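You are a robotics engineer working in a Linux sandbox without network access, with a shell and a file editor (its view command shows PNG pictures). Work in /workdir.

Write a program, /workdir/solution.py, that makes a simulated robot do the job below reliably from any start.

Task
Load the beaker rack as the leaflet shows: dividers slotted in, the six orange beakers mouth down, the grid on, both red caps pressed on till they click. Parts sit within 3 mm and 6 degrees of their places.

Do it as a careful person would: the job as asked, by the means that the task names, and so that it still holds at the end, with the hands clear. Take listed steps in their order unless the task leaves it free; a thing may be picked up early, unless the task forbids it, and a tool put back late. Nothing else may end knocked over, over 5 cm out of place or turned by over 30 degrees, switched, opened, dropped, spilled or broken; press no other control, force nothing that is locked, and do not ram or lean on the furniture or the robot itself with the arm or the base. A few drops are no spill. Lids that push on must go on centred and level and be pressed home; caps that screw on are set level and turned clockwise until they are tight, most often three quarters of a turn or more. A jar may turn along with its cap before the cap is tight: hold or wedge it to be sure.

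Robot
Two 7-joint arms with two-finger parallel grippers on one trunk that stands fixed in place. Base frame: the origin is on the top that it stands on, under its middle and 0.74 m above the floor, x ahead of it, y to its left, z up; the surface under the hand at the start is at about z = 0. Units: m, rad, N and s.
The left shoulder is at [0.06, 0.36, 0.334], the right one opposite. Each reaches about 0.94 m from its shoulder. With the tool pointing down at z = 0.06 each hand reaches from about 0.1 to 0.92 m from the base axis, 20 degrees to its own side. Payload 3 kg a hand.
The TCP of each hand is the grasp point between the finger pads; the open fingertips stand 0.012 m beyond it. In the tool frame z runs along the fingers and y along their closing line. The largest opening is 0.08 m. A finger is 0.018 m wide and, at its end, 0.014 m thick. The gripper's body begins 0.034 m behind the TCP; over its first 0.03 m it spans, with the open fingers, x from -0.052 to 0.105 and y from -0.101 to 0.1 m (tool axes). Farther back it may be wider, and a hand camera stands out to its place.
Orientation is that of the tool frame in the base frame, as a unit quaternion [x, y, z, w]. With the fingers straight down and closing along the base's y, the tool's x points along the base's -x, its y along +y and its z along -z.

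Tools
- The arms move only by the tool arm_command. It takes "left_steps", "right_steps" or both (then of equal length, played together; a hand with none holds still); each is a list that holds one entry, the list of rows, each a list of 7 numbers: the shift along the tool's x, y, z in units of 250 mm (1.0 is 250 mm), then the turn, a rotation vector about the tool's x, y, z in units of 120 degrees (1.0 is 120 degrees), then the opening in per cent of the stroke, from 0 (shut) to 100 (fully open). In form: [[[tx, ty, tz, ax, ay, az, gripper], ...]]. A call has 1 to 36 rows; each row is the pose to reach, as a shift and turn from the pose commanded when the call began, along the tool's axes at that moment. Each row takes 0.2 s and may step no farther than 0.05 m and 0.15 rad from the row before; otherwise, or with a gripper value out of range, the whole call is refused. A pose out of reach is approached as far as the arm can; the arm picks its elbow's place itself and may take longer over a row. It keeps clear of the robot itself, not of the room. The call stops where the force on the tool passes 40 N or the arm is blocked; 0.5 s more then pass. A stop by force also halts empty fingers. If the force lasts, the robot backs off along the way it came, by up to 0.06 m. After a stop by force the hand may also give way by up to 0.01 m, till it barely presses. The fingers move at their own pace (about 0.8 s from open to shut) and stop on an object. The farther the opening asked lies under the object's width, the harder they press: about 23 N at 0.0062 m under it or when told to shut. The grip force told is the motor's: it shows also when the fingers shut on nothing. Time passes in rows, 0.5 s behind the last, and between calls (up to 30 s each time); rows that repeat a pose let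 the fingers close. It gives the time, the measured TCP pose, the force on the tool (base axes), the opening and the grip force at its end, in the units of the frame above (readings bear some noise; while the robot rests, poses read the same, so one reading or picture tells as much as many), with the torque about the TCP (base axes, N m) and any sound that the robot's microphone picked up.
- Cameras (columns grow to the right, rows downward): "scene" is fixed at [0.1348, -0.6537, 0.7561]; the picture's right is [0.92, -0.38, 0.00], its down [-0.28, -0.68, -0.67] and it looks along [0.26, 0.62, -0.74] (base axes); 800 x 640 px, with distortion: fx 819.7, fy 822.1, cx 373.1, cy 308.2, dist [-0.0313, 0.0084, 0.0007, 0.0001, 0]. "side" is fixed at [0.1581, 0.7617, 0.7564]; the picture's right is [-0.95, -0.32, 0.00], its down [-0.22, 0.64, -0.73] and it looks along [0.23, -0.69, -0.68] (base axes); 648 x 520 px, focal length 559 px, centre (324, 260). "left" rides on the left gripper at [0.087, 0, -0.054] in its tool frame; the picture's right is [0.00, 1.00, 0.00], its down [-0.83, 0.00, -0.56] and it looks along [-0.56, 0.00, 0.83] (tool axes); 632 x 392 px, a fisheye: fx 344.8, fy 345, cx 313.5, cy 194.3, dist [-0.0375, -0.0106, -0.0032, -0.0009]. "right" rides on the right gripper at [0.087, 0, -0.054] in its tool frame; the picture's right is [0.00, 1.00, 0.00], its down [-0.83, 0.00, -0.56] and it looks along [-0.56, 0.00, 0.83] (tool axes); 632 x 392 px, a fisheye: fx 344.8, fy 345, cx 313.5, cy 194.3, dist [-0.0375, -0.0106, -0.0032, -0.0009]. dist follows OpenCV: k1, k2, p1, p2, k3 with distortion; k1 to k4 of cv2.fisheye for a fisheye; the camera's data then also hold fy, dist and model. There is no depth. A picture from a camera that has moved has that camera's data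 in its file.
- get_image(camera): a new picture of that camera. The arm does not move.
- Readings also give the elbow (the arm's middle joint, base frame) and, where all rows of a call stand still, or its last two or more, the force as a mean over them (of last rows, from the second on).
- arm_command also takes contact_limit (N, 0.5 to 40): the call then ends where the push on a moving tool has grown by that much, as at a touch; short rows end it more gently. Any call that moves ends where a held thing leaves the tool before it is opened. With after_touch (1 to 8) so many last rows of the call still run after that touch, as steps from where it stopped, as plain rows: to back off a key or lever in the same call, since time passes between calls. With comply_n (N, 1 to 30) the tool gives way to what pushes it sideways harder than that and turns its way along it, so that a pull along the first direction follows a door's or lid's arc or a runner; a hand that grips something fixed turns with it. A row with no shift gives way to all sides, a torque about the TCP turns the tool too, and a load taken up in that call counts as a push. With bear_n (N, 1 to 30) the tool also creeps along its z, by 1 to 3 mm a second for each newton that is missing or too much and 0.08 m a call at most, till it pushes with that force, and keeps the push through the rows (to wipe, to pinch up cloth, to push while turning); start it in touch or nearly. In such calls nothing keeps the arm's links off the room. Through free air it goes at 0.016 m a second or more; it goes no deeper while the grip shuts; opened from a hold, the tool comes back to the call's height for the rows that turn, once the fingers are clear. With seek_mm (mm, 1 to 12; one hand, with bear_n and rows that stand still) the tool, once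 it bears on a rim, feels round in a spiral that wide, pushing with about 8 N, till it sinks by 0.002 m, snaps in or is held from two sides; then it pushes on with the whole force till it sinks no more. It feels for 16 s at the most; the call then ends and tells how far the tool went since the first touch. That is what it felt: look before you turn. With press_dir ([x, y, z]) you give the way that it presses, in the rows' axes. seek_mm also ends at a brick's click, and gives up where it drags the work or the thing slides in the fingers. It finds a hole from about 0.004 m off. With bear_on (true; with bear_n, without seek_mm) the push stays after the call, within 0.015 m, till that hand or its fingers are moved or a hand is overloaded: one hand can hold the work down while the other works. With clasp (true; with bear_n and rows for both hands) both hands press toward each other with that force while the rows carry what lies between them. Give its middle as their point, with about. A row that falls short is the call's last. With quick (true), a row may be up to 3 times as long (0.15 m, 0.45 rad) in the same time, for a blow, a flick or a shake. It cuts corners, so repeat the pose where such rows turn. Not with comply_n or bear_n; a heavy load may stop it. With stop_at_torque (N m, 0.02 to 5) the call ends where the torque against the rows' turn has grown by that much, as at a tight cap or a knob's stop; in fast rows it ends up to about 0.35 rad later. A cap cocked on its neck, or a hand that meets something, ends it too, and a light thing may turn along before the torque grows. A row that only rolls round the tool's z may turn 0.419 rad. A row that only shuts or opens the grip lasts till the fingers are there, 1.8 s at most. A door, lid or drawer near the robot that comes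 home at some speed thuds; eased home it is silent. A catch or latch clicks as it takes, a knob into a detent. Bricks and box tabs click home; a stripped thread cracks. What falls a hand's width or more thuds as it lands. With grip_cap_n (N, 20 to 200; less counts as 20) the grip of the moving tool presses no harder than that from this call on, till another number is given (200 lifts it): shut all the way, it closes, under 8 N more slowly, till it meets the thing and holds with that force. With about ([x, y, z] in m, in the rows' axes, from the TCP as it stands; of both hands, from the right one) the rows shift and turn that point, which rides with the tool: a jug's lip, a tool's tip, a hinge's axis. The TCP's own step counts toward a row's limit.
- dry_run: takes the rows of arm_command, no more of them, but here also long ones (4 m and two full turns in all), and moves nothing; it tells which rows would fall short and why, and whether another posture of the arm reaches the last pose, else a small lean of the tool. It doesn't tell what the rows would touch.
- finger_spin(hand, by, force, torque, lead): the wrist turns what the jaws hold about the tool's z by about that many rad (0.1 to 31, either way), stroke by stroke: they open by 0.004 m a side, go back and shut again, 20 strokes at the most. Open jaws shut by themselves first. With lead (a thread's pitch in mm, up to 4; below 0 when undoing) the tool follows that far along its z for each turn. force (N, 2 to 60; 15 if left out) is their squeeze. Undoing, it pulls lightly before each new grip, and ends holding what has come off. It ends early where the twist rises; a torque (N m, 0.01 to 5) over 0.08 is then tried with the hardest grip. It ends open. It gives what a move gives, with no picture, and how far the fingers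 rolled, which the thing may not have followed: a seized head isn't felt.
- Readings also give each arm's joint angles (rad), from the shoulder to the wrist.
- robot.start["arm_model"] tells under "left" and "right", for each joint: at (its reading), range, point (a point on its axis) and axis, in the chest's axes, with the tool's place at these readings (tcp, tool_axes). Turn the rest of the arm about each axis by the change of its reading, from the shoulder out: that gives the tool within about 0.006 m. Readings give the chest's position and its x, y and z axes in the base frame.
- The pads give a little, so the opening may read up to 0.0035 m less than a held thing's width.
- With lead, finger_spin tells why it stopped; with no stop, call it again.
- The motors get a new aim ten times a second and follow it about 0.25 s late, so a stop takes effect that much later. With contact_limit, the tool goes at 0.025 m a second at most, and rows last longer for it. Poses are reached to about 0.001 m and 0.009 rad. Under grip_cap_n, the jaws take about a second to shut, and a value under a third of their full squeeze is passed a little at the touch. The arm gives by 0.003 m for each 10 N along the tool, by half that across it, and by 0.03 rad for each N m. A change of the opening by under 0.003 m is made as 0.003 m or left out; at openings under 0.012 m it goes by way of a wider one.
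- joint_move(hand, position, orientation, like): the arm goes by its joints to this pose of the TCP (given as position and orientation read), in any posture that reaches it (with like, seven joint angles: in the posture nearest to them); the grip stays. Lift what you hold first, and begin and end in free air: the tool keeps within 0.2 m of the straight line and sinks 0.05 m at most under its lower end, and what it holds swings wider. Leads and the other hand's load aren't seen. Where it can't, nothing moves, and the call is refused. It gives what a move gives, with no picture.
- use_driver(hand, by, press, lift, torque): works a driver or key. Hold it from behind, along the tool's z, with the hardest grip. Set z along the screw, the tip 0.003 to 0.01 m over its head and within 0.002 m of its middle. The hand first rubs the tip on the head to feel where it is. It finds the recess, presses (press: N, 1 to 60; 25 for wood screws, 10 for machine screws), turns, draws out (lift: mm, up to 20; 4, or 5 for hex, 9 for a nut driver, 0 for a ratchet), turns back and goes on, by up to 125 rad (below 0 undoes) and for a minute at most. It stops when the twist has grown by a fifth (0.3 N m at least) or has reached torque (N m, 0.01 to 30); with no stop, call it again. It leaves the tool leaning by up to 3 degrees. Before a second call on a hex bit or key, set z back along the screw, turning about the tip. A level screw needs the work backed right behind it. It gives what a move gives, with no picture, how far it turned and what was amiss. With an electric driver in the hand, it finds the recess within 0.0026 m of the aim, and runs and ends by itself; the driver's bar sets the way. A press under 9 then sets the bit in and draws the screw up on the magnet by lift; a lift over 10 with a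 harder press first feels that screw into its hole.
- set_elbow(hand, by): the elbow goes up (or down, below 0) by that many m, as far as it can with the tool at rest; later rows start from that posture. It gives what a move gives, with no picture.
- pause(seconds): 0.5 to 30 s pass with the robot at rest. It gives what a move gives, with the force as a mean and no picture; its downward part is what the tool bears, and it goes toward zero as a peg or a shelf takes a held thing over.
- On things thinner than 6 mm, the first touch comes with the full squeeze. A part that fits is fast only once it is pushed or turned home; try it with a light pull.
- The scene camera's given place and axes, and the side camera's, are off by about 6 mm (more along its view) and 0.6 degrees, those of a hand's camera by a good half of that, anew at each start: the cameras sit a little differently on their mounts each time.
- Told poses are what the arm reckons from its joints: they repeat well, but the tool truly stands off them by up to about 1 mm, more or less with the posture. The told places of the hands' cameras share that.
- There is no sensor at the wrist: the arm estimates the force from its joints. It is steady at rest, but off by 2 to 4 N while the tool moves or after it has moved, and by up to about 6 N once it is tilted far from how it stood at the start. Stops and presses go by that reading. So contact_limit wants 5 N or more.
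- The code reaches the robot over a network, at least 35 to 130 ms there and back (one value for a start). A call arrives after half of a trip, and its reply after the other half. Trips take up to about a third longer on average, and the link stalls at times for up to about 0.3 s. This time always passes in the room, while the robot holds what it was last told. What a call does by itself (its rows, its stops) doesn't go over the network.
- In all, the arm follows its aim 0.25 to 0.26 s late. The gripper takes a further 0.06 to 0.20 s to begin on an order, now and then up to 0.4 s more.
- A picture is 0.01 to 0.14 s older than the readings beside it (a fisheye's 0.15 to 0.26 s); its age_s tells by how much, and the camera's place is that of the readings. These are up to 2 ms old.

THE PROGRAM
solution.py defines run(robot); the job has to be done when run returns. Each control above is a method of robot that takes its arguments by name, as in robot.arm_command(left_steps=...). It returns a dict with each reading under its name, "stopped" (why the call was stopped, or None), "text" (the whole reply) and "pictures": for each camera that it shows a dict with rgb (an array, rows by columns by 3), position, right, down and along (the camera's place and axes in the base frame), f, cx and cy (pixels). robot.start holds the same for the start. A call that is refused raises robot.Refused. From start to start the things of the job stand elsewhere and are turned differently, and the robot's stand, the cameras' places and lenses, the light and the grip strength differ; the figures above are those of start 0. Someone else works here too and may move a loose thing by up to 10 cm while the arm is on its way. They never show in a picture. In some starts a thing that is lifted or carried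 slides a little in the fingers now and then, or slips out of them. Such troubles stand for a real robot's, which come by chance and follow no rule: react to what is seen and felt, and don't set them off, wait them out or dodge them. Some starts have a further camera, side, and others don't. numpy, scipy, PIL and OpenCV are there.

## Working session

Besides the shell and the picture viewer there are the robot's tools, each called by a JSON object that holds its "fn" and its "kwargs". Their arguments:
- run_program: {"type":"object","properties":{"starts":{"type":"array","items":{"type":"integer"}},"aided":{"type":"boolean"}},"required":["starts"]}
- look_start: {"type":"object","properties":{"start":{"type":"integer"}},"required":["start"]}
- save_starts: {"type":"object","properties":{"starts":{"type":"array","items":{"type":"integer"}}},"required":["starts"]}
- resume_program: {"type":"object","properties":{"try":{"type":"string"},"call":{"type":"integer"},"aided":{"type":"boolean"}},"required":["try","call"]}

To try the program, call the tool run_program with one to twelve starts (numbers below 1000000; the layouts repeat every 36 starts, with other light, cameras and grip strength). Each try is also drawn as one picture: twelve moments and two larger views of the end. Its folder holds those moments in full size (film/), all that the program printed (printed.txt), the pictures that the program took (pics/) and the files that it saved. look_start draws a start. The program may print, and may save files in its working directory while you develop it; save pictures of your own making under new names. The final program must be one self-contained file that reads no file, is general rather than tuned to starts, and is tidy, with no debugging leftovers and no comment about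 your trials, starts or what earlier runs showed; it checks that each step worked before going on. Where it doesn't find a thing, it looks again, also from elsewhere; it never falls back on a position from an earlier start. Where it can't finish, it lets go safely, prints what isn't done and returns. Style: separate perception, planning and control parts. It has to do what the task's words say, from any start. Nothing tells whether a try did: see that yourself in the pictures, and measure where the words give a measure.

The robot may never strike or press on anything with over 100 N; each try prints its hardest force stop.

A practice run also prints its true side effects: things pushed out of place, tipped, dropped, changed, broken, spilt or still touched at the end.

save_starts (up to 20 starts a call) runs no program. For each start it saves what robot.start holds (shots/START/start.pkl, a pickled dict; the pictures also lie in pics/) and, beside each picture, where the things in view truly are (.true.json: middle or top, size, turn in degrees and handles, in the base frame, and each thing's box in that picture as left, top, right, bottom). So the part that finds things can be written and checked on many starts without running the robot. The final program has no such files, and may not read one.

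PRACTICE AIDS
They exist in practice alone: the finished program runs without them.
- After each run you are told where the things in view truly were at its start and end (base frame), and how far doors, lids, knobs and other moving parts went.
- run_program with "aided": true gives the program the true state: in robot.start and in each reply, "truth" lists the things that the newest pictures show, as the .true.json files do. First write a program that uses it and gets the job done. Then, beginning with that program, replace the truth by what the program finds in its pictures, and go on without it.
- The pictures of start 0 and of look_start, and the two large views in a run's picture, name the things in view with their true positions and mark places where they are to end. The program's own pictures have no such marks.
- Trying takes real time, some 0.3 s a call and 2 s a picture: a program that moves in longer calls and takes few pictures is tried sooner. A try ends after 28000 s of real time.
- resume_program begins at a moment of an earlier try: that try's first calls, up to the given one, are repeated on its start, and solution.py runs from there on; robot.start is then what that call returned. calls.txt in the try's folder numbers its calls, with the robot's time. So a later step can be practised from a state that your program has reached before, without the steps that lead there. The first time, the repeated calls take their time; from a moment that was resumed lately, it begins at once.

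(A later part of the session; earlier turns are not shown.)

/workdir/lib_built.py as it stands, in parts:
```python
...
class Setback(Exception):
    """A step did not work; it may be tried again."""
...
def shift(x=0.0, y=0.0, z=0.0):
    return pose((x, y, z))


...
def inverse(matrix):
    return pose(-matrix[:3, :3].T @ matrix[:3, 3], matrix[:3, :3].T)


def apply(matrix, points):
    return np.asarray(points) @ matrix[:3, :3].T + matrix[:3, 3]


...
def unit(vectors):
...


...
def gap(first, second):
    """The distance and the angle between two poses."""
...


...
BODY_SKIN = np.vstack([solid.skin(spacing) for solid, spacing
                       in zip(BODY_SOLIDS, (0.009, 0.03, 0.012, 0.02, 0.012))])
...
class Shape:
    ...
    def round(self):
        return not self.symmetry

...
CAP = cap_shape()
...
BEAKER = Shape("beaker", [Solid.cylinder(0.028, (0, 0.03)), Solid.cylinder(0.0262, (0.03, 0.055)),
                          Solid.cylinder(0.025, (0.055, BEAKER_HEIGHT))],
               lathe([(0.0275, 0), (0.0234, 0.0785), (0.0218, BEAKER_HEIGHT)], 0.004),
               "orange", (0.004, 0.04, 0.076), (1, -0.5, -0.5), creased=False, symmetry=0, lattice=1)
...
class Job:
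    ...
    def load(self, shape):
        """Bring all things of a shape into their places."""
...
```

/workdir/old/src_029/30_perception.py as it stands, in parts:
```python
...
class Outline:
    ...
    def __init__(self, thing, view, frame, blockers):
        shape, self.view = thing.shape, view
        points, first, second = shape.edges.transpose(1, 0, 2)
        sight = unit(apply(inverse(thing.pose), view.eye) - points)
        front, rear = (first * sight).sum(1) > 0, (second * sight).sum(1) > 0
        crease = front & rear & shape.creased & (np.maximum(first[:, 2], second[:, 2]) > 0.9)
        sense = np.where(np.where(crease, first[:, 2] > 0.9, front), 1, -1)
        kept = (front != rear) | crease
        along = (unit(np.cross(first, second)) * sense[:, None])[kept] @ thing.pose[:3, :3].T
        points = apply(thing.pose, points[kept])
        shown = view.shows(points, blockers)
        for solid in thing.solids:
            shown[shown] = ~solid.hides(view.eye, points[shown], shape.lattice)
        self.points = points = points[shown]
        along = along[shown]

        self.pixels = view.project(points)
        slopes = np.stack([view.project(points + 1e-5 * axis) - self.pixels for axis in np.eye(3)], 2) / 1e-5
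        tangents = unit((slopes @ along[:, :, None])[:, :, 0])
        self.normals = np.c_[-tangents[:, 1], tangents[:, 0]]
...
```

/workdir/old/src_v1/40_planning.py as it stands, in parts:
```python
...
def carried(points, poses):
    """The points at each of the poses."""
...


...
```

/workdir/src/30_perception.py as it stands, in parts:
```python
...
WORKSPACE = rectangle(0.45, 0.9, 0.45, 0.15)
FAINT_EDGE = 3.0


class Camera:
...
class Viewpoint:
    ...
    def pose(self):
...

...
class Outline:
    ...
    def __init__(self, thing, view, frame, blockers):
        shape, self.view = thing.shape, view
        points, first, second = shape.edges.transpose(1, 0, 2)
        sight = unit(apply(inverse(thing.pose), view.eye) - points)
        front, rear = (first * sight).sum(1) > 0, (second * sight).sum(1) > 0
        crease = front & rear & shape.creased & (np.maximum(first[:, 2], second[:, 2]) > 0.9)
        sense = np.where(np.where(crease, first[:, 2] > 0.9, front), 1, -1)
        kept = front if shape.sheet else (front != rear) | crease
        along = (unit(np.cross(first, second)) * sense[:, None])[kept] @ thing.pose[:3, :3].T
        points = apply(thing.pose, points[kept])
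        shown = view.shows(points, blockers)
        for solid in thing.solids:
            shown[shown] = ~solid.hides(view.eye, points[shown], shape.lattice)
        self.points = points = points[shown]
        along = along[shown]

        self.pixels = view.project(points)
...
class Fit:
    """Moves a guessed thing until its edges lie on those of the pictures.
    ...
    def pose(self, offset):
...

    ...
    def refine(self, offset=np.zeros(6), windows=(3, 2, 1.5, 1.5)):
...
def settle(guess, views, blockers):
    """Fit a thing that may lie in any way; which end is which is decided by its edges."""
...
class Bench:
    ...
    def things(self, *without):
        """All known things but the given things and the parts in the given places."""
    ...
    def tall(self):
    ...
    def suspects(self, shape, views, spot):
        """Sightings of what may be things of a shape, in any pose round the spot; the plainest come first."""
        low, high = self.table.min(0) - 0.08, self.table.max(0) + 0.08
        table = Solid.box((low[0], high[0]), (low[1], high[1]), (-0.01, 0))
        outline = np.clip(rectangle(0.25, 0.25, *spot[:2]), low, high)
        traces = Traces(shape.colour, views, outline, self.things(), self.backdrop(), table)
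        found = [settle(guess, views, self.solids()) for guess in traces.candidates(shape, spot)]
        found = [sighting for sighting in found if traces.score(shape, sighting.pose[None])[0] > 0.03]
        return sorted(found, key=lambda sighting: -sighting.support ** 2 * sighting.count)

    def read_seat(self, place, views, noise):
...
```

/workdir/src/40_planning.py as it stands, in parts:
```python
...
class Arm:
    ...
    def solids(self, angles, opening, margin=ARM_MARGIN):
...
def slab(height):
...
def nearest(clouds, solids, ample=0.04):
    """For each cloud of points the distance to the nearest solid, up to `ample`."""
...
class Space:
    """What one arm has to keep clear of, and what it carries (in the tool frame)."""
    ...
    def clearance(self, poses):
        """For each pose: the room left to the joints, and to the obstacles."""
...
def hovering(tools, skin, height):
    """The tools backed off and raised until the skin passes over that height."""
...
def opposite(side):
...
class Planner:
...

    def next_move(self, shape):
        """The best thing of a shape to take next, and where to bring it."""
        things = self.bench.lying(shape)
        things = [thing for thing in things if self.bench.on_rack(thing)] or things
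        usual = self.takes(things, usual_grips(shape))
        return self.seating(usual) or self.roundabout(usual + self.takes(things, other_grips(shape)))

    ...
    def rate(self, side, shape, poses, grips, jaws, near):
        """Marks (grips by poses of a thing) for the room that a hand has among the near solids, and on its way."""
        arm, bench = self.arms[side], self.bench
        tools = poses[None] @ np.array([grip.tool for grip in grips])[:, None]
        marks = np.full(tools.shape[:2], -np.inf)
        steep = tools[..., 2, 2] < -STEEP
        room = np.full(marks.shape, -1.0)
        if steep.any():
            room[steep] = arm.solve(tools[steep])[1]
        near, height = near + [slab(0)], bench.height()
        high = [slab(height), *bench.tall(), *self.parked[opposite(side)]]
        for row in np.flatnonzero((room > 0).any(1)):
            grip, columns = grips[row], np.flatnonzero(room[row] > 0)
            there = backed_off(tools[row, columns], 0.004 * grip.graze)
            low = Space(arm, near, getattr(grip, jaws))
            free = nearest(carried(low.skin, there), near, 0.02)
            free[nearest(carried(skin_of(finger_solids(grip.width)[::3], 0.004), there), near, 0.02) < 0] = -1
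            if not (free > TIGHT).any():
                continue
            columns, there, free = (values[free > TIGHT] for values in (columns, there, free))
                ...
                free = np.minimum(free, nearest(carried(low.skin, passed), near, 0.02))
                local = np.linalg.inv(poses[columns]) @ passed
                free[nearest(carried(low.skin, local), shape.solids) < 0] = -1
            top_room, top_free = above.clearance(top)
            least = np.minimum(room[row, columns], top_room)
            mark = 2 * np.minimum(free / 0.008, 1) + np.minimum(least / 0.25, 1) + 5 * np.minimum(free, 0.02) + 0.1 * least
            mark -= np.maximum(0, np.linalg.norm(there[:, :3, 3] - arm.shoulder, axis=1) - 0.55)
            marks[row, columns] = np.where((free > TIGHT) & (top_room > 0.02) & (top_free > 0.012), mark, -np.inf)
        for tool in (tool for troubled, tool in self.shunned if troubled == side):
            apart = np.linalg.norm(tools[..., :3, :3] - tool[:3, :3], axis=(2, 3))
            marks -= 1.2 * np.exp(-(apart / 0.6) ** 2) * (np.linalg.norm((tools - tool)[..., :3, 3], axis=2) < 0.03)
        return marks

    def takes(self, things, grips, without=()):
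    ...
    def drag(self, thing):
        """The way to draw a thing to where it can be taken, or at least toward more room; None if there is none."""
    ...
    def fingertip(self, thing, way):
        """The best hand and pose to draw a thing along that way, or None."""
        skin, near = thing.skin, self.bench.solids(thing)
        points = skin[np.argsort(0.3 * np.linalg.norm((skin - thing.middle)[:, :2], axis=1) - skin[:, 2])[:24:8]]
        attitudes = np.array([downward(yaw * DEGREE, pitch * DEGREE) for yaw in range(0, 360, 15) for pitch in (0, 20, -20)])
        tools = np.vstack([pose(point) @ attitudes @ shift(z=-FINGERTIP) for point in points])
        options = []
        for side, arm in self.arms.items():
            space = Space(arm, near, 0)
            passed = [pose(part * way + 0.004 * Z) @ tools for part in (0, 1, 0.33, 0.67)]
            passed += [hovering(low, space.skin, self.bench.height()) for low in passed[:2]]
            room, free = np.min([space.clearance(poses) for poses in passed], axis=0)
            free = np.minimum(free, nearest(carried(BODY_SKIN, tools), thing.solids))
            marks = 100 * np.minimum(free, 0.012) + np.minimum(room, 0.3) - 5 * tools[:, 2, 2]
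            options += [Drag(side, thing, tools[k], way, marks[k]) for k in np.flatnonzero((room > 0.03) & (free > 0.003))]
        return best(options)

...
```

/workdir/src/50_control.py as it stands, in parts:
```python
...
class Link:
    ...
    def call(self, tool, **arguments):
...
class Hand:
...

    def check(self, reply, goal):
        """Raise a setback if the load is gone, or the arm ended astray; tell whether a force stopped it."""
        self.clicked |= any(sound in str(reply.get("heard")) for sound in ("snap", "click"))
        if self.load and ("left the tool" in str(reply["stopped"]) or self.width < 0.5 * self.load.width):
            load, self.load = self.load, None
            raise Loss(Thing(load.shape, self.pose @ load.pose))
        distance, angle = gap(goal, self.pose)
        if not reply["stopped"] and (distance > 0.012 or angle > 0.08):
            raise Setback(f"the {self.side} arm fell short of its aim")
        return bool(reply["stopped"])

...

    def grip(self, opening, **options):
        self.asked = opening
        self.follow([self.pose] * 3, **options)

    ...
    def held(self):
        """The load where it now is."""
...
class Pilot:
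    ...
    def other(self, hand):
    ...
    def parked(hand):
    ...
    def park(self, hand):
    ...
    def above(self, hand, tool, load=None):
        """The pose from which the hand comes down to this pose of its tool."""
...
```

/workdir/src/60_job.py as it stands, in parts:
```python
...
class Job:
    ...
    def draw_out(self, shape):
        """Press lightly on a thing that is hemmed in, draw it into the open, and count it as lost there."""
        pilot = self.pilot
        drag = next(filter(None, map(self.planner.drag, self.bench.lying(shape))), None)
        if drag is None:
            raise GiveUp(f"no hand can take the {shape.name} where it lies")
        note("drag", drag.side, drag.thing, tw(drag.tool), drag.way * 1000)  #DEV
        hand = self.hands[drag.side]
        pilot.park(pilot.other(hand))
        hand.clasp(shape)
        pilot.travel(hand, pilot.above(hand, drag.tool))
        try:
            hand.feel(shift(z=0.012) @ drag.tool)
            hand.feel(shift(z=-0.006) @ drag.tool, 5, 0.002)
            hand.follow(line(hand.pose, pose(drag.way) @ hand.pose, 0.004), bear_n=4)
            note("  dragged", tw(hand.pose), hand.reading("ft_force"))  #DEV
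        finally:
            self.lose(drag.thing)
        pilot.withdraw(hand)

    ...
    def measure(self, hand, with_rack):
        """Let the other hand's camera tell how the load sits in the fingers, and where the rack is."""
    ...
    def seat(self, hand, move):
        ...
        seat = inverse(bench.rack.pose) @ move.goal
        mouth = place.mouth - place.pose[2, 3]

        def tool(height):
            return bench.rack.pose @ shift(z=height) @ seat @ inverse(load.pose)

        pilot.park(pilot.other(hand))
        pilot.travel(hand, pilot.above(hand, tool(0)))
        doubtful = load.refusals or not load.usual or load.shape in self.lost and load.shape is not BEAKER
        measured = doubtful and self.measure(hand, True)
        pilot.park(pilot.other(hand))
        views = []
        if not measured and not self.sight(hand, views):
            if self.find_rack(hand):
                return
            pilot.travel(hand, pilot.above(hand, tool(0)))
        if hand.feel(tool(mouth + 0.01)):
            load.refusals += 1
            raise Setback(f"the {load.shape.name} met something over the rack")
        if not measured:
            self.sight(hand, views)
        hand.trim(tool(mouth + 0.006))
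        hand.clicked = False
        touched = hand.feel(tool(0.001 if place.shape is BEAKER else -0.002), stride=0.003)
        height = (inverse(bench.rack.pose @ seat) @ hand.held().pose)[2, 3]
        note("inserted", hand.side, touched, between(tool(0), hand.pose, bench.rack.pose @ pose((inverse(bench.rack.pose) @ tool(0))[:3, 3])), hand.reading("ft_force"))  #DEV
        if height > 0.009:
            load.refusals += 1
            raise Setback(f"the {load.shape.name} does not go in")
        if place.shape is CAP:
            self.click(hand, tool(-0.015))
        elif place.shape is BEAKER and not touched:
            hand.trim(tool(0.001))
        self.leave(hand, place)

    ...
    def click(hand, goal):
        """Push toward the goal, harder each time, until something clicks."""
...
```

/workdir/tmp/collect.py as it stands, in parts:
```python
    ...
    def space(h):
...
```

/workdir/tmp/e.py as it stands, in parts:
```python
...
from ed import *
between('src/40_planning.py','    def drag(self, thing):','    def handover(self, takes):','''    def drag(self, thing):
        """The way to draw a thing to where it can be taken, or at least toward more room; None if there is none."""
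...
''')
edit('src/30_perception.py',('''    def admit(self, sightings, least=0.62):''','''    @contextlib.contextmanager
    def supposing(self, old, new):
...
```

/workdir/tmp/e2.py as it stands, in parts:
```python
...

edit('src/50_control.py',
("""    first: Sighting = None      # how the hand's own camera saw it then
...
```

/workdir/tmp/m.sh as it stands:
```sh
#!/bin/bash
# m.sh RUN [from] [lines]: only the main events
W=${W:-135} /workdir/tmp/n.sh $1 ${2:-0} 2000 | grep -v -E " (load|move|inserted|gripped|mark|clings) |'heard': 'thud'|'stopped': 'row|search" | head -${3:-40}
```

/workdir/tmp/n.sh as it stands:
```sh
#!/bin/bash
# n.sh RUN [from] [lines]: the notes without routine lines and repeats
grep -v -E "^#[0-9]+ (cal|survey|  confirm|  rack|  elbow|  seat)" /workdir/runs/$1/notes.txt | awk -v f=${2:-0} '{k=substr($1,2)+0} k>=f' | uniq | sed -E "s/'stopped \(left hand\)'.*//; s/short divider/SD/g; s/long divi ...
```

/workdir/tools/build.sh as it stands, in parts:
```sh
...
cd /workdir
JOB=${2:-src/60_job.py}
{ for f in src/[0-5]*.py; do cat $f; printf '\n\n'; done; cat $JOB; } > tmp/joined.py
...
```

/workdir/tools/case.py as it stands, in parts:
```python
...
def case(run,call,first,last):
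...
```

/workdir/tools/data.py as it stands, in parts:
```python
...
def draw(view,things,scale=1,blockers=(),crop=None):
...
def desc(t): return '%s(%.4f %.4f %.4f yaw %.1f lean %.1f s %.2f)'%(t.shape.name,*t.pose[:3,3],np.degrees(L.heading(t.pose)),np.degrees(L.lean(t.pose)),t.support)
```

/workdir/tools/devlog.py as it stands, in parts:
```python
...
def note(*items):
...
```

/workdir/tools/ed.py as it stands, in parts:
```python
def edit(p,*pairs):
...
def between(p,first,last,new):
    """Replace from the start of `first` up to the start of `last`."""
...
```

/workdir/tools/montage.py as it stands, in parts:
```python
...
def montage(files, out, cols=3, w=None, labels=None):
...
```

```bash
cd /workdir; export PYTHONPATH=$PYTHONPATH:/workdir OMP_NUM_THREADS=1 OPENBLAS_NUM_THREADS=1; cat tools/data.py tools/final.py; python3 - <<'E'
import pickle
log=pickle.load(open('runs/030_start19/log.pkl','rb'))
print(str(log[0][2].get('truth'))[:1500])
print([k for k,(n,kw,r) in enumerate(log) if r.get('truth')][:20])
E
```

```text
"""Loads recorded tries as views."""
import pickle, glob, json, cv2, numpy as np, sys
import lib_built as L
def log(run): return pickle.load(open(f'/workdir/runs/{run}/log.pkl','rb'))
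def pictures(run):
    """(side, picture, readings) for each get_image of the run"""
    lg=log(run); files=[f for f in sorted(glob.glob(f'/workdir/runs/{run}/pics/*.png'),key=lambda f:int(f.split('/')[-1].split('_')[0])) if '/000_' not in f]
    out=[]; last=lg[0][2]; k=0
    for name,kw,rep in lg[1:]:
        if name=='get_image' and 'pictures' in rep:
            side=kw['camera']; p=dict(rep['pictures'][side]); p['rgb']=cv2.imread(files[k])[...,::-1].copy(); p['file']=files[k]; k+=1
            out.append((side,p,last))
        elif 'left_position' in rep: last=rep
    return out
def truth(run):
    T={}
    for t in log(run)[0][2].get('truth',[]): T.setdefault(t['name'],[]).append(t)
    return T
def view(cam,side,p,rd):
    axes=np.array([p['right'],p['down'],p['along']]).T
    turned=L.Rotation.from_matrix(axes@L.CAMERA_MOUNT[:3,:3].T).as_matrix()
    v=L.View(cam,p['rgb'],L.pose(rd[f'{side}_position'],turned),rd[f'{side}_width']); v.side=side; v.p=p; v.rd=rd
    return v
def views(run):
    cams={}; out=[]
    for side,p,rd in pictures(run):
        if side not in cams: cams[side]=L.Camera(p)
        out.append(view(cams[side],side,p,rd))
    return out
def draw(view,things,scale=1,blockers=(),crop=None):
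    im=np.clip(view.rgb,0,255).astype(np.uint8)[...,::-1]
    im=cv2.resize(im,None,fx=scale,fy=scale,interpolation=cv2.INTER_CUBIC)
    P=[]
    for t in things:
        o=L.Outline(t,view,t.pose,blockers)
        if len(o.pixels)<2: continue
        d,w=o.match(1.5); P.append(o.pixels)
        for p,dd,ww in zip(o.pixels,d,w):
            q=((p+0.5)*scale-0.5).round().astype(int)
            cv2.circle(im,(int(q[0]),int(q[1])),0 if scale<2 else 1,(0,255,255) if abs(dd)<1.2 and ww>0.3 else (255,0,255),-1)
    if crop and P:
        c=(np.vstack(P).max(0)+np.vstack(P).min(0))/2*scale; x=int(np.clip(c[0]-crop[0]/2,0,im.shape[1]-crop[0])); y=int(np.clip(c[1]-crop[1]/2,0,im.shape[0]-crop[1])); im=im[y:y+crop[1],x:x+crop[0]]
    return im
def desc(t): return '%s(%.4f %.4f %.4f yaw %.1f lean %.1f s %.2f)'%(t.shape.name,*t.pose[:3,3],np.degrees(L.heading(t.pose)),np.degrees(L.lean(t.pose)),t.support)
"""Errors of the parts from their places at the end of aided tries (truth is rounded to 1 mm)."""
import pickle,sys,numpy as np,glob
np.set_printoptions(precision=1,suppress=True,linewidth=200)
def errors(truth):
    by={}
    for t in truth: by.setdefault(t['name'],[]).append(t)
    rack=[t for n in by if 'rack' in n and 'leaflet' not in n for t in by[n]][0]
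    c=np.array(rack['centre']); yaw=np.radians(rack['yaw'])
    caps=[np.array(t['centre']) for t in by.get('red locking cap',[])]
    if len(caps)==2 and abs(np.linalg.norm(caps[0]-caps[1])-0.226)<0.003:
        d=caps[0]-caps[1]; y2=np.arctan2(d[1],d[0]); dy=(y2-yaw+np.pi/2)%np.pi-np.pi/2; yaw+=np.clip(dy,-0.0087,0.0087); c[:2]=(c[:2]+(caps[0]+caps[1])[:2]/2)/2
    R=np.array([[np.cos(yaw),np.sin(yaw)],[-np.sin(yaw),np.cos(yaw)]])
    P={'long divider':[(0,0,0.036)],'short divider':[(x,0,0.036) for x in(.034,-.034)],'orange beaker':[(x,y,.048) for x in(0,.068,-.068) for y in(.034,-.034)],'hold-down grid':[(0,0,.105)],'red locking cap':[(x,0,.107) for x in(.113,-.113)]}
    out=[]
    for n,pl in P.items():
        e=[min(np.linalg.norm(np.r_[R@(np.array(t['centre'])-c)[:2],t['centre'][2]-c[2]+0.057]-p) for p in np.array(pl))*1e3 for t in by.get(n,[])]
        out.append(n.split()[-2][0]+n.split()[-1][0]+str(np.array(e)))
    return ' '.join(out)
if __name__=='__main__':
  for f in sorted(glob.glob(f'/workdir/runs/{sys.argv[1]}*/log.pkl')):
    lg=pickle.load(open(f,'rb'))
    for n,kw,r in lg[::-1]:
        if 'truth' in r and len(r['truth'])>12 and any('beaker rack' in t['name'] and 'leaf' not in t['name'] for t in r['truth']): print(f.split('/')[-2],errors(r['truth'])); break
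[]
[]
```

```bash
cd /workdir; export PYTHONPATH=$PYTHONPATH:/workdir OMP_NUM_THREADS=1 OPENBLAS_NUM_THREADS=1; ls runs | tail -32; ls runs/030_start19; python3 - <<'E'
import pickle
for run in ('030_start19','030_start10','026_start1','028_start0'):
    try: log=pickle.load(open(f'runs/{run}/log.pkl','rb'))
    except Exception as e: print(e); continue
    print(run,len(log),[k for k in log[0][2] if not k.startswith(('left','right'))], len(log[0][2].get('truth') or []), sum(bool(r.get('truth')) for n,kw,r in log))
E
```

```text
026_start30
026_start32
026_start34
026_start35
026_start4
026_start5
026_start9
027_start35
028_start0
028_start10
028_start11
028_start12
028_start2
028_start3
028_start6
028_start8
029_start10
029_start14
029_start15
029_start17
029_start19
029_start2
029_start5
029_start8
030_start10
030_start15
030_start17
030_start19
030_start2
030_start20
030_start21
030_start8
calls.txt
film
film.png
log.pkl
notes.txt
pics
printed.txt
solution.py
states.pkl
030_start19 633 ['stopped', 'text', 'time', 'chest position', 'chest axes', 'truth', 'arm_model', 'pictures'] 0 0
030_start10 515 ['stopped', 'text', 'time', 'chest position', 'chest axes', 'truth', 'arm_model', 'pictures'] 0 0
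026_start1 1296 ['stopped', 'text', 'time', 'chest position', 'chest axes', 'truth', 'arm_model', 'pictures'] 0 0
028_start0 180 ['stopped', 'text', 'time', 'chest position', 'chest axes', 'truth', 'arm_model', 'pictures'] 0 0
```

```bash
cd /workdir; export PYTHONPATH=$PYTHONPATH:/workdir OMP_NUM_THREADS=1 OPENBLAS_NUM_THREADS=1; python3 - <<'E'
import pickle,glob
seen=set()
for f in sorted(glob.glob('runs/*/log.pkl')):
    p=f.split('/')[1][:3]
    if p in seen: continue
    seen.add(p)
    log=pickle.load(open(f,'rb'))
    print(f,len(log),repr(log[0][2].get('truth','none'))[:40], sum(bool(r.get('truth')) for n,kw,r in log), sum('truth' in r for n,kw,r in log))
E
head -c 1500 runs/030_start19/printed.txt
```

```text
runs/007_start0/log.pkl 41 [] 0 41
runs/008_start9/log.pkl 28 [{'name': 'small blue beaker rack', 'cen 28 28
runs/009_start9/log.pkl 55 [{'name': 'small blue beaker rack', 'cen 55 55
runs/010_start0/log.pkl 68 [] 0 68
runs/011_start0/log.pkl 361 [] 167 361
runs/012_start12/log.pkl 65 [] 0 65
runs/014_start4/log.pkl 4 [] 0 4
runs/015_start4/log.pkl 11 [] 0 11
runs/016_start0/log.pkl 55 [] 0 55
runs/017_start12/log.pkl 55 [] 0 55
runs/018_start24/log.pkl 56 [] 0 56
runs/019_start10/log.pkl 1053 [] 189 1053
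runs/020_start6/log.pkl 1 [{'name': 'small blue beaker rack', 'cen 1 1
runs/021_start6/log.pkl 5 'none' 0 0
runs/022_start6/log.pkl 26 'none' 0 0
runs/023_start6/log.pkl 50 [{'name': 'small blue beaker rack', 'cen 50 50
runs/024_start0/log.pkl 511 [] 299 511
runs/026_start1/log.pkl 1296 [] 0 1296
runs/028_start0/log.pkl 180 [] 0 180
runs/029_start10/log.pkl 194 [] 0 194
runs/030_start10/log.pkl 515 [] 0 515
Not done: 1 x long divider not in place; 2 x short divider not in place; 6 x beaker not in place
```

```bash
cd /workdir; export PYTHONPATH=$PYTHONPATH:/workdir OMP_NUM_THREADS=1 OPENBLAS_NUM_THREADS=1; cat tools/ed.py tools/find.py; W=170 tmp/n.sh 030_start17 0 70; echo; W=170 tmp/m.sh 030_start21 0 200 | tail -32
```

```text
def edit(p,*pairs):
    p='/workdir/'+p; s=open(p).read()
    for a,b in pairs:
        assert s.count(a)==1,(p,a,s.count(a))
        s=s.replace(a,b)
    open(p,'w').write(s)
def between(p,first,last,new):
    """Replace from the start of `first` up to the start of `last`."""
    p='/workdir/'+p; s=open(p).read()
    assert s.count(first)==1,(first,s.count(first)); a=s.index(first); b=s.index(last,a+1)
    open(p,'w').write(s[:a]+new+s[b:])
"""find.py RUN:call:first:last:shape:x:y ...: runs the finder on recorded views and draws the best sighting."""
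import sys,time; sys.path.insert(0,'/workdir/tools')
from case import *
from montage import montage
ims=[]
_s=L.settle
def settle(g,*a):
    r=_s(g,*a); r.guess=g; return r
L.settle=settle
for a in sys.argv[1:]:
    run,c,first,last,name,x,y=a.split(':'); shape={s.name[0] if s.name!='cap' else 'c':s for s in L.ORDER}[name]
    bench,pl,views,d=case(run,int(c),int(first),int(last)); t=time.time()
    found=bench.suspects(shape,views,np.array([float(x),float(y),0.03]))
    print(run,c,'%.0fs'%(time.time()-t))
    for s in found: print('   ',data.desc(s.guess),'->',data.desc(s),s.count)
    for v in views: ims.append(data.draw(v,[found[0].guess] if 'G' in __import__('os').environ else found[:1],3,crop=(750,500)) if found else np.zeros((500,750,3),np.uint8))
montage(ims,"/workdir/tmp/a.png",*((4,375) if len(ims)>4 else (2,750)))
#58 move 5.97 place
#67 pick left grid(0.4661 0.0250 -0.0001 y92.5 l0.0 s1.00) moved [0.0 -0.0 0.4 -0.3 0.1 -0.1] grip [0.0 0.0 21.0 123.1 -123.1 8.6]
#73 gripped 0.06 42.9
#75 FORCED DROP grid [466.4  25.7 112.6]
#75 SETBACK the grid is lost [466.4  25.7 112.6]
#91   mark 0 0
#91   mark 184 0.8913
#91   mark 0 0
#91   mark 184 0.2174
#91   mark 0 0
#91   mark 184 0.8967
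#91   mark 0 0
#91   mark 184 0.3967
#91 suspect grid(0.4655 0.0262 -0.0004 y92.4 l0.1 s1.00) 1894
#101   mark 0 0
#101   mark 322 0.7671
#101   close grid(0.4654 0.0261 -0.0003 y92.3 l0.1 s0.99) 3262
#101 suspect grid(0.4655 0.0262 -0.0004 y-87.6 l0.1 s1.00) 1894
#101 suspect grid(0.4668 0.0242 0.0355 y-84.1 l155.7 s0.30) 1936
#101 suspect grid(0.4638 0.0046 0.0075 y90.1 l4.0 s0.30) 1894
#101 search [466.7  25.7  30. ] grid(0.4654 0.0261 -0.0003 y92.3 l0.1 s0.99)
#101 move 6.03 place
#108 pick left grid(0.4651 0.0262 -0.0003 y92.3 l0.1 s1.00) moved [0.1 0.3 0.1 -0.0 -0.0 -0.0] grip [0.0 0.0 21.0 123.1 -123.1 8.6]
#114 gripped 0.06 43.4
#117 FORCED DROP grid [354.    4.1 173.1]
#117 SETBACK the grid is lost [354.    4.1 173.1]
#132   mark 40 0.05
#132   mark 138 0.5435
#132   mark 184 0.1739
#132   mark 0 0
#132   mark 138 0.07246
#132   mark 138 0.6014
#132   mark 40 0.05
#132 suspect grid(0.4014 0.0029 0.0472 y124.6 l74.3 s0.54) 1679
#142   mark 80 0.0375
#142   mark 230 0.5391
#142   close grid(0.4012 0.0030 0.0469 y124.0 l74.1 s0.53) 2953
#142 suspect grid(0.4005 0.0026 0.0462 y-53.1 l73.8 s0.50) 1682
#142 search [353.7   3.7  30. ]
#156   mark 73 0.411
#156   mark 75 0.3733
#156   mark 75 0.4133
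#156   mark 74 0.3919
#156   mark 75 0.4
#156   mark 74 0.3784
#156 suspect grid(0.4006 0.0031 0.0498 y-55.9 l73.8 s0.46) 1496
#156 suspect grid(0.4006 0.0031 0.0499 y-55.8 l73.8 s0.46) 1496
#156 suspect grid(0.4048 0.0055 0.0515 y124.0 l106.3 s0.42) 1518
#156 search [248.1  11.1  30. ]
#158 wall 627 cpu 165

#127 measured 3 826 0.7 [-0.4 0.1 0.1 -0.2 0.5 0.1]
#152 pick left cap(0.4103 0.3649 -0.0005 y0.0 l0.1 s0.89) moved [0.3 0.2 -2.6 -0.1 -0.1 0.0] grip [0.0 0.0 22.1 -0.0 -172.0 -0.0]
#160 FORCED DROP cap [410.9 365.5 175. ]
#160 SETBACK the cap is lost [410.9 365.5 175. ]
#175 suspect cap(0.4041 0.3770 0.0197 y110.3 l178.1 s1.00) 232
#185   close cap(0.4042 0.3768 0.0203 y11.4 l179.2 s0.95) 172
#195 pick right cap(0.4050 0.3774 0.0214 y11.0 l179.2 s1.00) moved [-0.9 0.5 -1.2 -0.3 -0.1 0.3] grip [-7.4 0.0 2.6 0.0 45.0 0.0]
#204 set down right cap(0.3763 0.3636 0.0107 y40.0 l92.0 s0.00) [380.1 366.8 21.3 -51.8 142.4 13.7]
#220 pick left cap(0.3727 0.3583 0.0100 y40.8 l92.0 s0.85) moved [0.9 -1.7 -6.2 -0.8 -0.0 -0.0] grip [10.1 0.0 12.7 -0.0 -105.0 -0.0]
#230 set down left cap(0.3881 0.3700 0.0000 y-0.0 l0.0 s0.00) [391.6 370.0 19.8 -0.0 -129.0 -0.0]
#244 pick left cap(0.3894 0.3682 -0.0006 y0.0 l0.2 s0.85) moved [1.3 -1.8 -0.6 -0.1 0.2 -0.0] grip [0.0 0.0 23.0 -0.0 -164.0 -0.0]
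#253 FORCED DROP cap [364.1 120.6 175.4]
#253 SETBACK the cap is lost [364.1 120.6 175.4]
#268 suspect cap(0.2356 0.2813 0.0115 y7.6 l96.8 s0.83) 226
#280   close cap(0.2361 0.2821 0.0125 y9.2 l96.6 s0.91) 180
#280 drag right cap(0.2400 0.2310 0.0014 y-0.0 l0.1 s1.00) [240.0 231.0 33.4 -166.3 68.9 0.0] [100.4 111.5   0. ]
#286   dragged [340.9 343.0 32.8 166.5 -68.4 0.2] [-0.3, -2.1, 4.3]
#303 suspect cap(0.3374 0.3398 0.0008 y79.6 l4.1 s0.99) 228
#313   close cap(0.3377 0.3391 0.0005 y39.7 l1.3 s0.97) 176
#323 pick left cap(0.3372 0.3385 -0.0001 y39.7 l1.5 s1.00) moved [-0.8 -0.1 -0.6 0.0 -0.2 -0.0] grip [0.0 0.0 23.9 -0.0 -148.0 -0.0]
#340 measured 2 18 1 [0.5 0.2 -1.5 -1.0 -1.1 -0.3]
#358 drag right cap(0.2361 0.2821 0.0125 y9.2 l96.6 s0.91) [217.5 282.8 28.5 -61.7 -148.9 -10.9] [100.4 111.5   0. ]
#361 SETBACK the right hand has no clear way
#361 drag right cap(0.2361 0.2821 0.0125 y9.2 l96.6 s0.91) [217.5 282.8 28.5 -61.7 -148.9 -10.9] [100.4 111.5   0. ]
#362 SETBACK the right hand has no clear way
#362 drag right cap(0.2361 0.2821 0.0125 y9.2 l96.6 s0.91) [217.5 282.8 28.5 -61.7 -148.9 -10.9] [100.4 111.5   0. ]
#363 SETBACK the right hand has no clear way
#363 drag right cap(0.2361 0.2821 0.0125 y9.2 l96.6 s0.91) [217.5 282.8 28.5 -61.7 -148.9 -10.9] [100.4 111.5   0. ]
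#364 SETBACK the right hand has no clear way
#364 drag right cap(0.2361 0.2821 0.0125 y9.2 l96.6 s0.91) [217.5 282.8 28.5 -61.7 -148.9 -10.9] [100.4 111.5   0. ]
#365 SETBACK the right hand has no clear way
#365 wall 986 cpu 184
```

```bash
cd /workdir; export PYTHONPATH=$PYTHONPATH:/workdir:/workdir/tools OMP_NUM_THREADS=1 OPENBLAS_NUM_THREADS=1; cat > tmp/g1.py <<'E'
from case import *
from montage import montage
bench,pl,views,d=case('030_start17',117,118,142)
print([v.k for v in views])
found=bench.suspects(L.GRID,views[:4],np.array([0.354,0.004,0.03]))
g=found[0]; print(data.desc(g))
g=L.settle(g,views,bench.solids()); print(data.desc(g))
ims=[]
for v in views:
    s=L.Fit(g,[v],[1e-4]*6,bench.solids()).refine()
    sight=L.unit(L.apply(L.inverse(g.pose),v.eye)-g.shape.middle)
    print(v.k,s.count,round(s.support,2),sight.round(2)*100)
    ims.append(data.draw(v,[g],2,bench.solids(),crop=(600,450)))
montage(ims,'tmp/a.png',4,450)
E
python3 tmp/g1.py
```

```text
[123, 126, 129, 132, 136, 139, 142]
grid(0.4014 0.0029 0.0472 yaw 124.7 lean 74.3 s 0.54)
grid(0.4012 0.0030 0.0469 yaw 124.0 lean 74.1 s 0.53)
123 410 0.78 [-29.  84.  45.]
126 439 0.82 [25. 78. 58.]
129 412 0.32 [12. 98. 14.]
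132 425 0.28 [  9.  91. -40.]
136 467 0.76 [ 2. 51. 86.]
139 390 0.75 [70. 63. 32.]
142 412 0.21 [ 19.  85. -49.]
```

View /workdir/tmp/a.png

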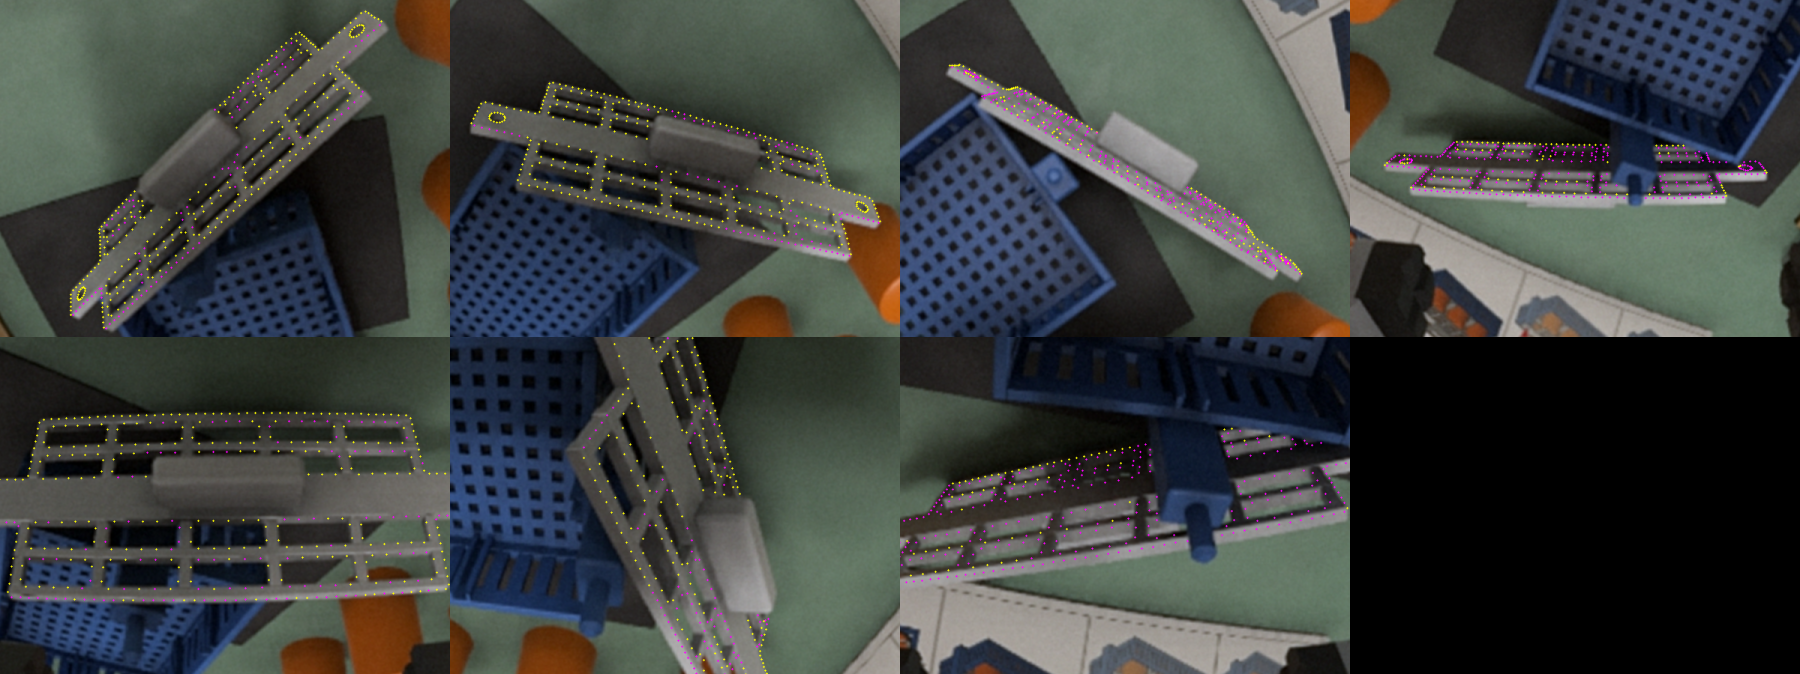

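```bash
cd /workdir; export PYTHONPATH=$PYTHONPATH:/workdir:/workdir/tools OMP_NUM_THREADS=1 OPENBLAS_NUM_THREADS=1; cp -r src old/src_030; python3 - <<'E'
from ed import *
edit('src/30_perception.py',
("""        kept = front if shape.sheet else (front != rear) | crease
""","""        kept = (front != rear) | crease
        if shape.sheet:         # its face is darker than its surroundings where it overhangs
            kept = (first * sight).sum(1) > GRAZING
            sense = np.where(first @ thing.pose[2, :3] < -0.1, -1, 1)
"""),
("FAINT_EDGE = 3.0\n","FAINT_EDGE = 3.0\nGRAZING = 0.25\n"),
("""        return sorted(found, key=lambda sighting: -sighting.support ** 2 * sighting.count)
""","""        return sorted(found, key=lambda sighting: -sighting.support ** 2 * sighting.count)
"""))
edit('src/40_planning.py',
("""    def next_move(self, shape):""","""    def wariness(self, side, tools):
        \"\"\"How much each of the tool poses is to be avoided for its likeness to shunned ones.\"\"\"
        toll = np.zeros(tools.shape[:-2])
        for tool in (tool for troubled, tool in self.shunned if troubled == side):
            apart = np.linalg.norm(tools[..., :3, :3] - tool[:3, :3], axis=(-2, -1))
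            toll += 1.2 * np.exp(-(apart / 0.6) ** 2) * (np.linalg.norm((tools - tool)[..., :3, 3], axis=-1) < 0.03)
        return toll

    def overhead(self, side):
        \"\"\"What an arm has to keep clear of while it hovers over the things.\"\"\"
        return [slab(self.bench.height()), *self.bench.tall(), *self.parked[opposite(side)]]

    def next_move(self, shape):"""),
("""        near, height = near + [slab(0)], bench.height()
        high = [slab(height), *bench.tall(), *self.parked[opposite(side)]]
""","""        near, height, high = near + [slab(0)], bench.height(), self.overhead(side)
"""),
("""        for tool in (tool for troubled, tool in self.shunned if troubled == side):
            apart = np.linalg.norm(tools[..., :3, :3] - tool[:3, :3], axis=(2, 3))
            marks -= 1.2 * np.exp(-(apart / 0.6) ** 2) * (np.linalg.norm((tools - tool)[..., :3, 3], axis=2) < 0.03)
        return marks
""","""        return marks - self.wariness(side, tools)
"""),
("""            space = Space(arm, near, 0)
            passed = [pose(part * way + 0.004 * Z) @ tools for part in (0, 1, 0.33, 0.67)]
            passed += [hovering(low, space.skin, self.bench.height()) for low in passed[:2]]
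            room, free = np.min([space.clearance(poses) for poses in passed], axis=0)
            free = np.minimum(free, nearest(carried(BODY_SKIN, tools), thing.solids))
            marks = 100 * np.minimum(free, 0.012) + np.minimum(room, 0.3) - 5 * tools[:, 2, 2]
""","""            low, above = Space(arm, near + self.parked[opposite(side)], 0), Space(arm, self.overhead(side))
            passed = [pose(part * way + 0.004 * Z) @ tools for part in (0, 1, 0.33, 0.67)]
            tops = [above.clearance(hovering(poses, above.skin, self.bench.height())) for poses in passed[:2]]
            room, free = np.min([*map(low.clearance, passed), *np.subtract(tops, [[0], [0.009]])], axis=0)
            free = np.minimum(free, nearest(carried(BODY_SKIN, tools), thing.solids))
            marks = 100 * np.minimum(free, 0.012) + np.minimum(room, 0.3) - 5 * tools[:, 2, 2] - self.wariness(side, tools)
"""))
edit('src/50_control.py',
("""    def check(self, reply, goal):
""","""    def check(self, reply, goal=None):
"""),
("""        distance, angle = gap(goal, self.pose)
        if not reply["stopped"] and (distance > 0.012 or angle > 0.08):
""","""        if goal is not None and not reply["stopped"] and np.greater(gap(goal, self.pose), (0.012, 0.08)).any():
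"""),
("""    def grip(self, opening, **options):""","""    def seek(self):
        \"\"\"Feel round on the rim that the load bears on, until it sinks in.\"\"\"
        steps = {f"{self.side}_steps": [[[0, 0, 0, 0, 0, 0, 0]] * 3]}
        self.check(self.link.call("arm_command", **steps, bear_n=10, seek_mm=6, press_dir=(-self.pose[2, :3]).tolist()))

    def grip(self, opening, **options):"""))
edit('src/60_job.py',
("""        hand = self.hands[drag.side]
        pilot.park(pilot.other(hand))
""","""        hand, self.attempt = self.hands[drag.side], (drag.side, drag.tool)
        pilot.park(pilot.other(hand))
"""),
("""        doubtful = load.refusals or not load.usual or load.shape in self.lost and load.shape is not BEAKER
        measured = doubtful and self.measure(hand, True)
""","""        doubtful = load.refusals or not load.usual or load.shape in self.lost and load.shape is not BEAKER
        measured = doubtful and load.shape is not CAP and self.measure(hand, True)
"""),
("""        height = (inverse(bench.rack.pose @ seat) @ hand.held().pose)[2, 3]
""","""        if place.shape is CAP and height() > 0.009:
            hand.seek()
            note("seek", between(tool(0), hand.pose, bench.rack.pose @ pose((inverse(bench.rack.pose) @ tool(0))[:3, 3])), REC.log[-1][2]["text"][:400])  #DEV
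"""),
("""        if height > 0.009:
            load.refusals += 1
            raise Setback(f"the {load.shape.name} does not go in")
        if place.shape is CAP:
            self.click(hand, tool(-0.015))
""","""        if height() > 0.009:
            load.refusals += 1
            raise Setback(f"the {load.shape.name} does not go in")
        if place.shape is CAP:
            self.click(hand, shift(z=-0.015 - height()) @ hand.pose)
"""),
("""            return bench.rack.pose @ shift(z=height) @ seat @ inverse(load.pose)
""","""            return bench.rack.pose @ shift(z=rise) @ seat @ inverse(load.pose)

        def height():
            return (inverse(bench.rack.pose @ seat) @ hand.held().pose)[2, 3]
"""),
("        def tool(height):\n","        def tool(rise):\n"))
E
tools/build.sh; python3 tmp/g1.py
```

```text
[123, 126, 129, 132, 136, 139, 142]
grid(0.4009 0.0026 0.0453 yaw 124.8 lean 74.0 s 0.80)
grid(0.4007 0.0026 0.0453 yaw 124.5 lean 73.9 s 0.79)
123 411 0.8 [-29.  84.  46.]
126 439 0.82 [25. 77. 58.]
129 0 0.0 [13. 98. 14.]
132 421 0.78 [  9.  92. -39.]
136 467 0.76 [ 2. 51. 86.]
139 384 0.79 [70. 63. 32.]
142 404 0.8 [ 19.  85. -49.]
```

```bash
cd /workdir; export PYTHONPATH=$PYTHONPATH:/workdir:/workdir/tools OMP_NUM_THREADS=1 OPENBLAS_NUM_THREADS=1; SET='KINDS=["grid","cap"]; SETBACKS_PER_KIND=4; TOUR=TOUR[:0]
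_sight = Job.sight
_R = np.random.default_rng()
def _off(self, hand, views):
    r = _sight(self, hand, views)
    if hand.load.shape is CAP and len(views) == 2 and not hand.load.refusals:
        a = _R.uniform(0, 6.28); d = _R.uniform(0.0028, 0.0045) * np.array([np.cos(a), np.sin(a), 0])
        note("OFFSET", d * 1000)
        hand.load.pose = inverse(hand.pose) @ pose(d) @ hand.pose @ hand.load.pose
    return r
Job.sight = _off' tools/build.sh dev
```

```text
(no output)
```

{"fn": "run_program", "kwargs": {"starts": [10,15,19,20], "aided": true}}

```text
start 10: the program ran to its end; ended at 316 s after 169 calls; force stops 0; side effects: none; picture: runs/031_start10/film.png
truly, at the start (base frame, m): 
truly, at the end (base frame, m): 
Not done: 1 x long divider not in place; 2 x short divider not in place; 6 x beaker not in place

start 15: the program ran to its end; ended at 763 s after 337 calls; force stops 1, the hardest at 40 N; side effects: none; picture: runs/031_start15/film.png
truly, at the start (base frame, m): small blue beaker rack middle [0.272, 0.008, 0.057], turned 124.0 degrees; long divider middle [0.335, 0.228, 0.036], turned 0.0 degrees; short divider middle [0.335, 0.28, 0.036], turned 0.0 degrees; short divider middle [0.335, 0.332, 0.036], turned 0.0 degrees; orange beaker middle [0.209, -0.186, 0.04], turned -14.0 degrees; orange beaker middle [0.2, -0.293, 0.04], turned -29.0 degrees; orange beaker middle [0.32, -0.181, 0.04], turned -7.0 degrees; orange beaker middle [0.314, -0.312, 0.04], turned -12.0 degrees; orange beaker middle [0.416, -0.181, 0.04], turned 10.0 degrees; orange beaker middle [0.402, -0.268, 0.04], turned 32.0 degrees; hold-down grid middle [0.474, 0.053, 0.014], turned -91.0 degrees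; red locking cap middle [0.608, 0.294, 0.01], turned 132.0 degrees; red locking cap middle [0.49, 0.25, 0.01], turned -56.0 degrees; beaker rack leaflet middle [0.636, -0.014, 0.133], turned -89.0 degrees; knurled brass nozzle middle [0.479, 0.595, 0.02], turned 0.0 degrees
truly, at the end (base frame, m): small blue beaker rack middle [0.164, 0.019, 0.056], turned 74.0 degrees; long divider middle [0.335, 0.228, 0.036], turned 0.0 degrees; short divider middle [0.335, 0.28, 0.036], turned 0.0 degrees; short divider middle [0.335, 0.332, 0.036], turned 0.0 degrees; orange beaker middle [0.209, -0.186, 0.04], turned -14.0 degrees; orange beaker middle [0.2, -0.293, 0.04], turned -29.0 degrees; orange beaker middle [0.32, -0.181, 0.04], turned -7.0 degrees; orange beaker middle [0.314, -0.312, 0.04], turned -12.0 degrees; orange beaker middle [0.416, -0.181, 0.04], turned 10.0 degrees; orange beaker middle [0.402, -0.268, 0.04], turned 32.0 degrees; hold-down grid middle [0.163, 0.019, 0.104], turned 74.0 degrees; red locking cap middle [0.133, -0.089, 0.105], turned 88.0 degrees; red locking cap middle [0.217, 0.149, 0.01], turned 94.0 degrees; spacer sleeve middle [0.315, 0.595, 0.015], turned 0.0 degrees; black thumb nut middle [0.373, 0.595, 0.009], turned 0.0 degrees; knurled brass nozzle middle [0.431, 0.595, 0.02], turned 0.0 degrees
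Stopped: no hand can take the cap where it lies.
Not done: 1 x long divider not in place; 2 x short divider not in place; 6 x beaker not in place; 1 x cap not in place

start 19: the program ran to its end; ended at 630 s after 300 calls; force stops 0; side effects: none; picture: runs/031_start19/film.png
truly, at the start (base frame, m): 
truly, at the end (base frame, m): 
Not done: 1 x long divider not in place; 2 x short divider not in place; 6 x beaker not in place

start 20: the program ran to its end; ended at 331 s after 167 calls; force stops 0; side effects: none; picture: runs/031_start20/film.png
truly, at the start (base frame, m): 
truly, at the end (base frame, m): 
Not done: 1 x long divider not in place; 2 x short divider not in place; 6 x beaker not in place
```

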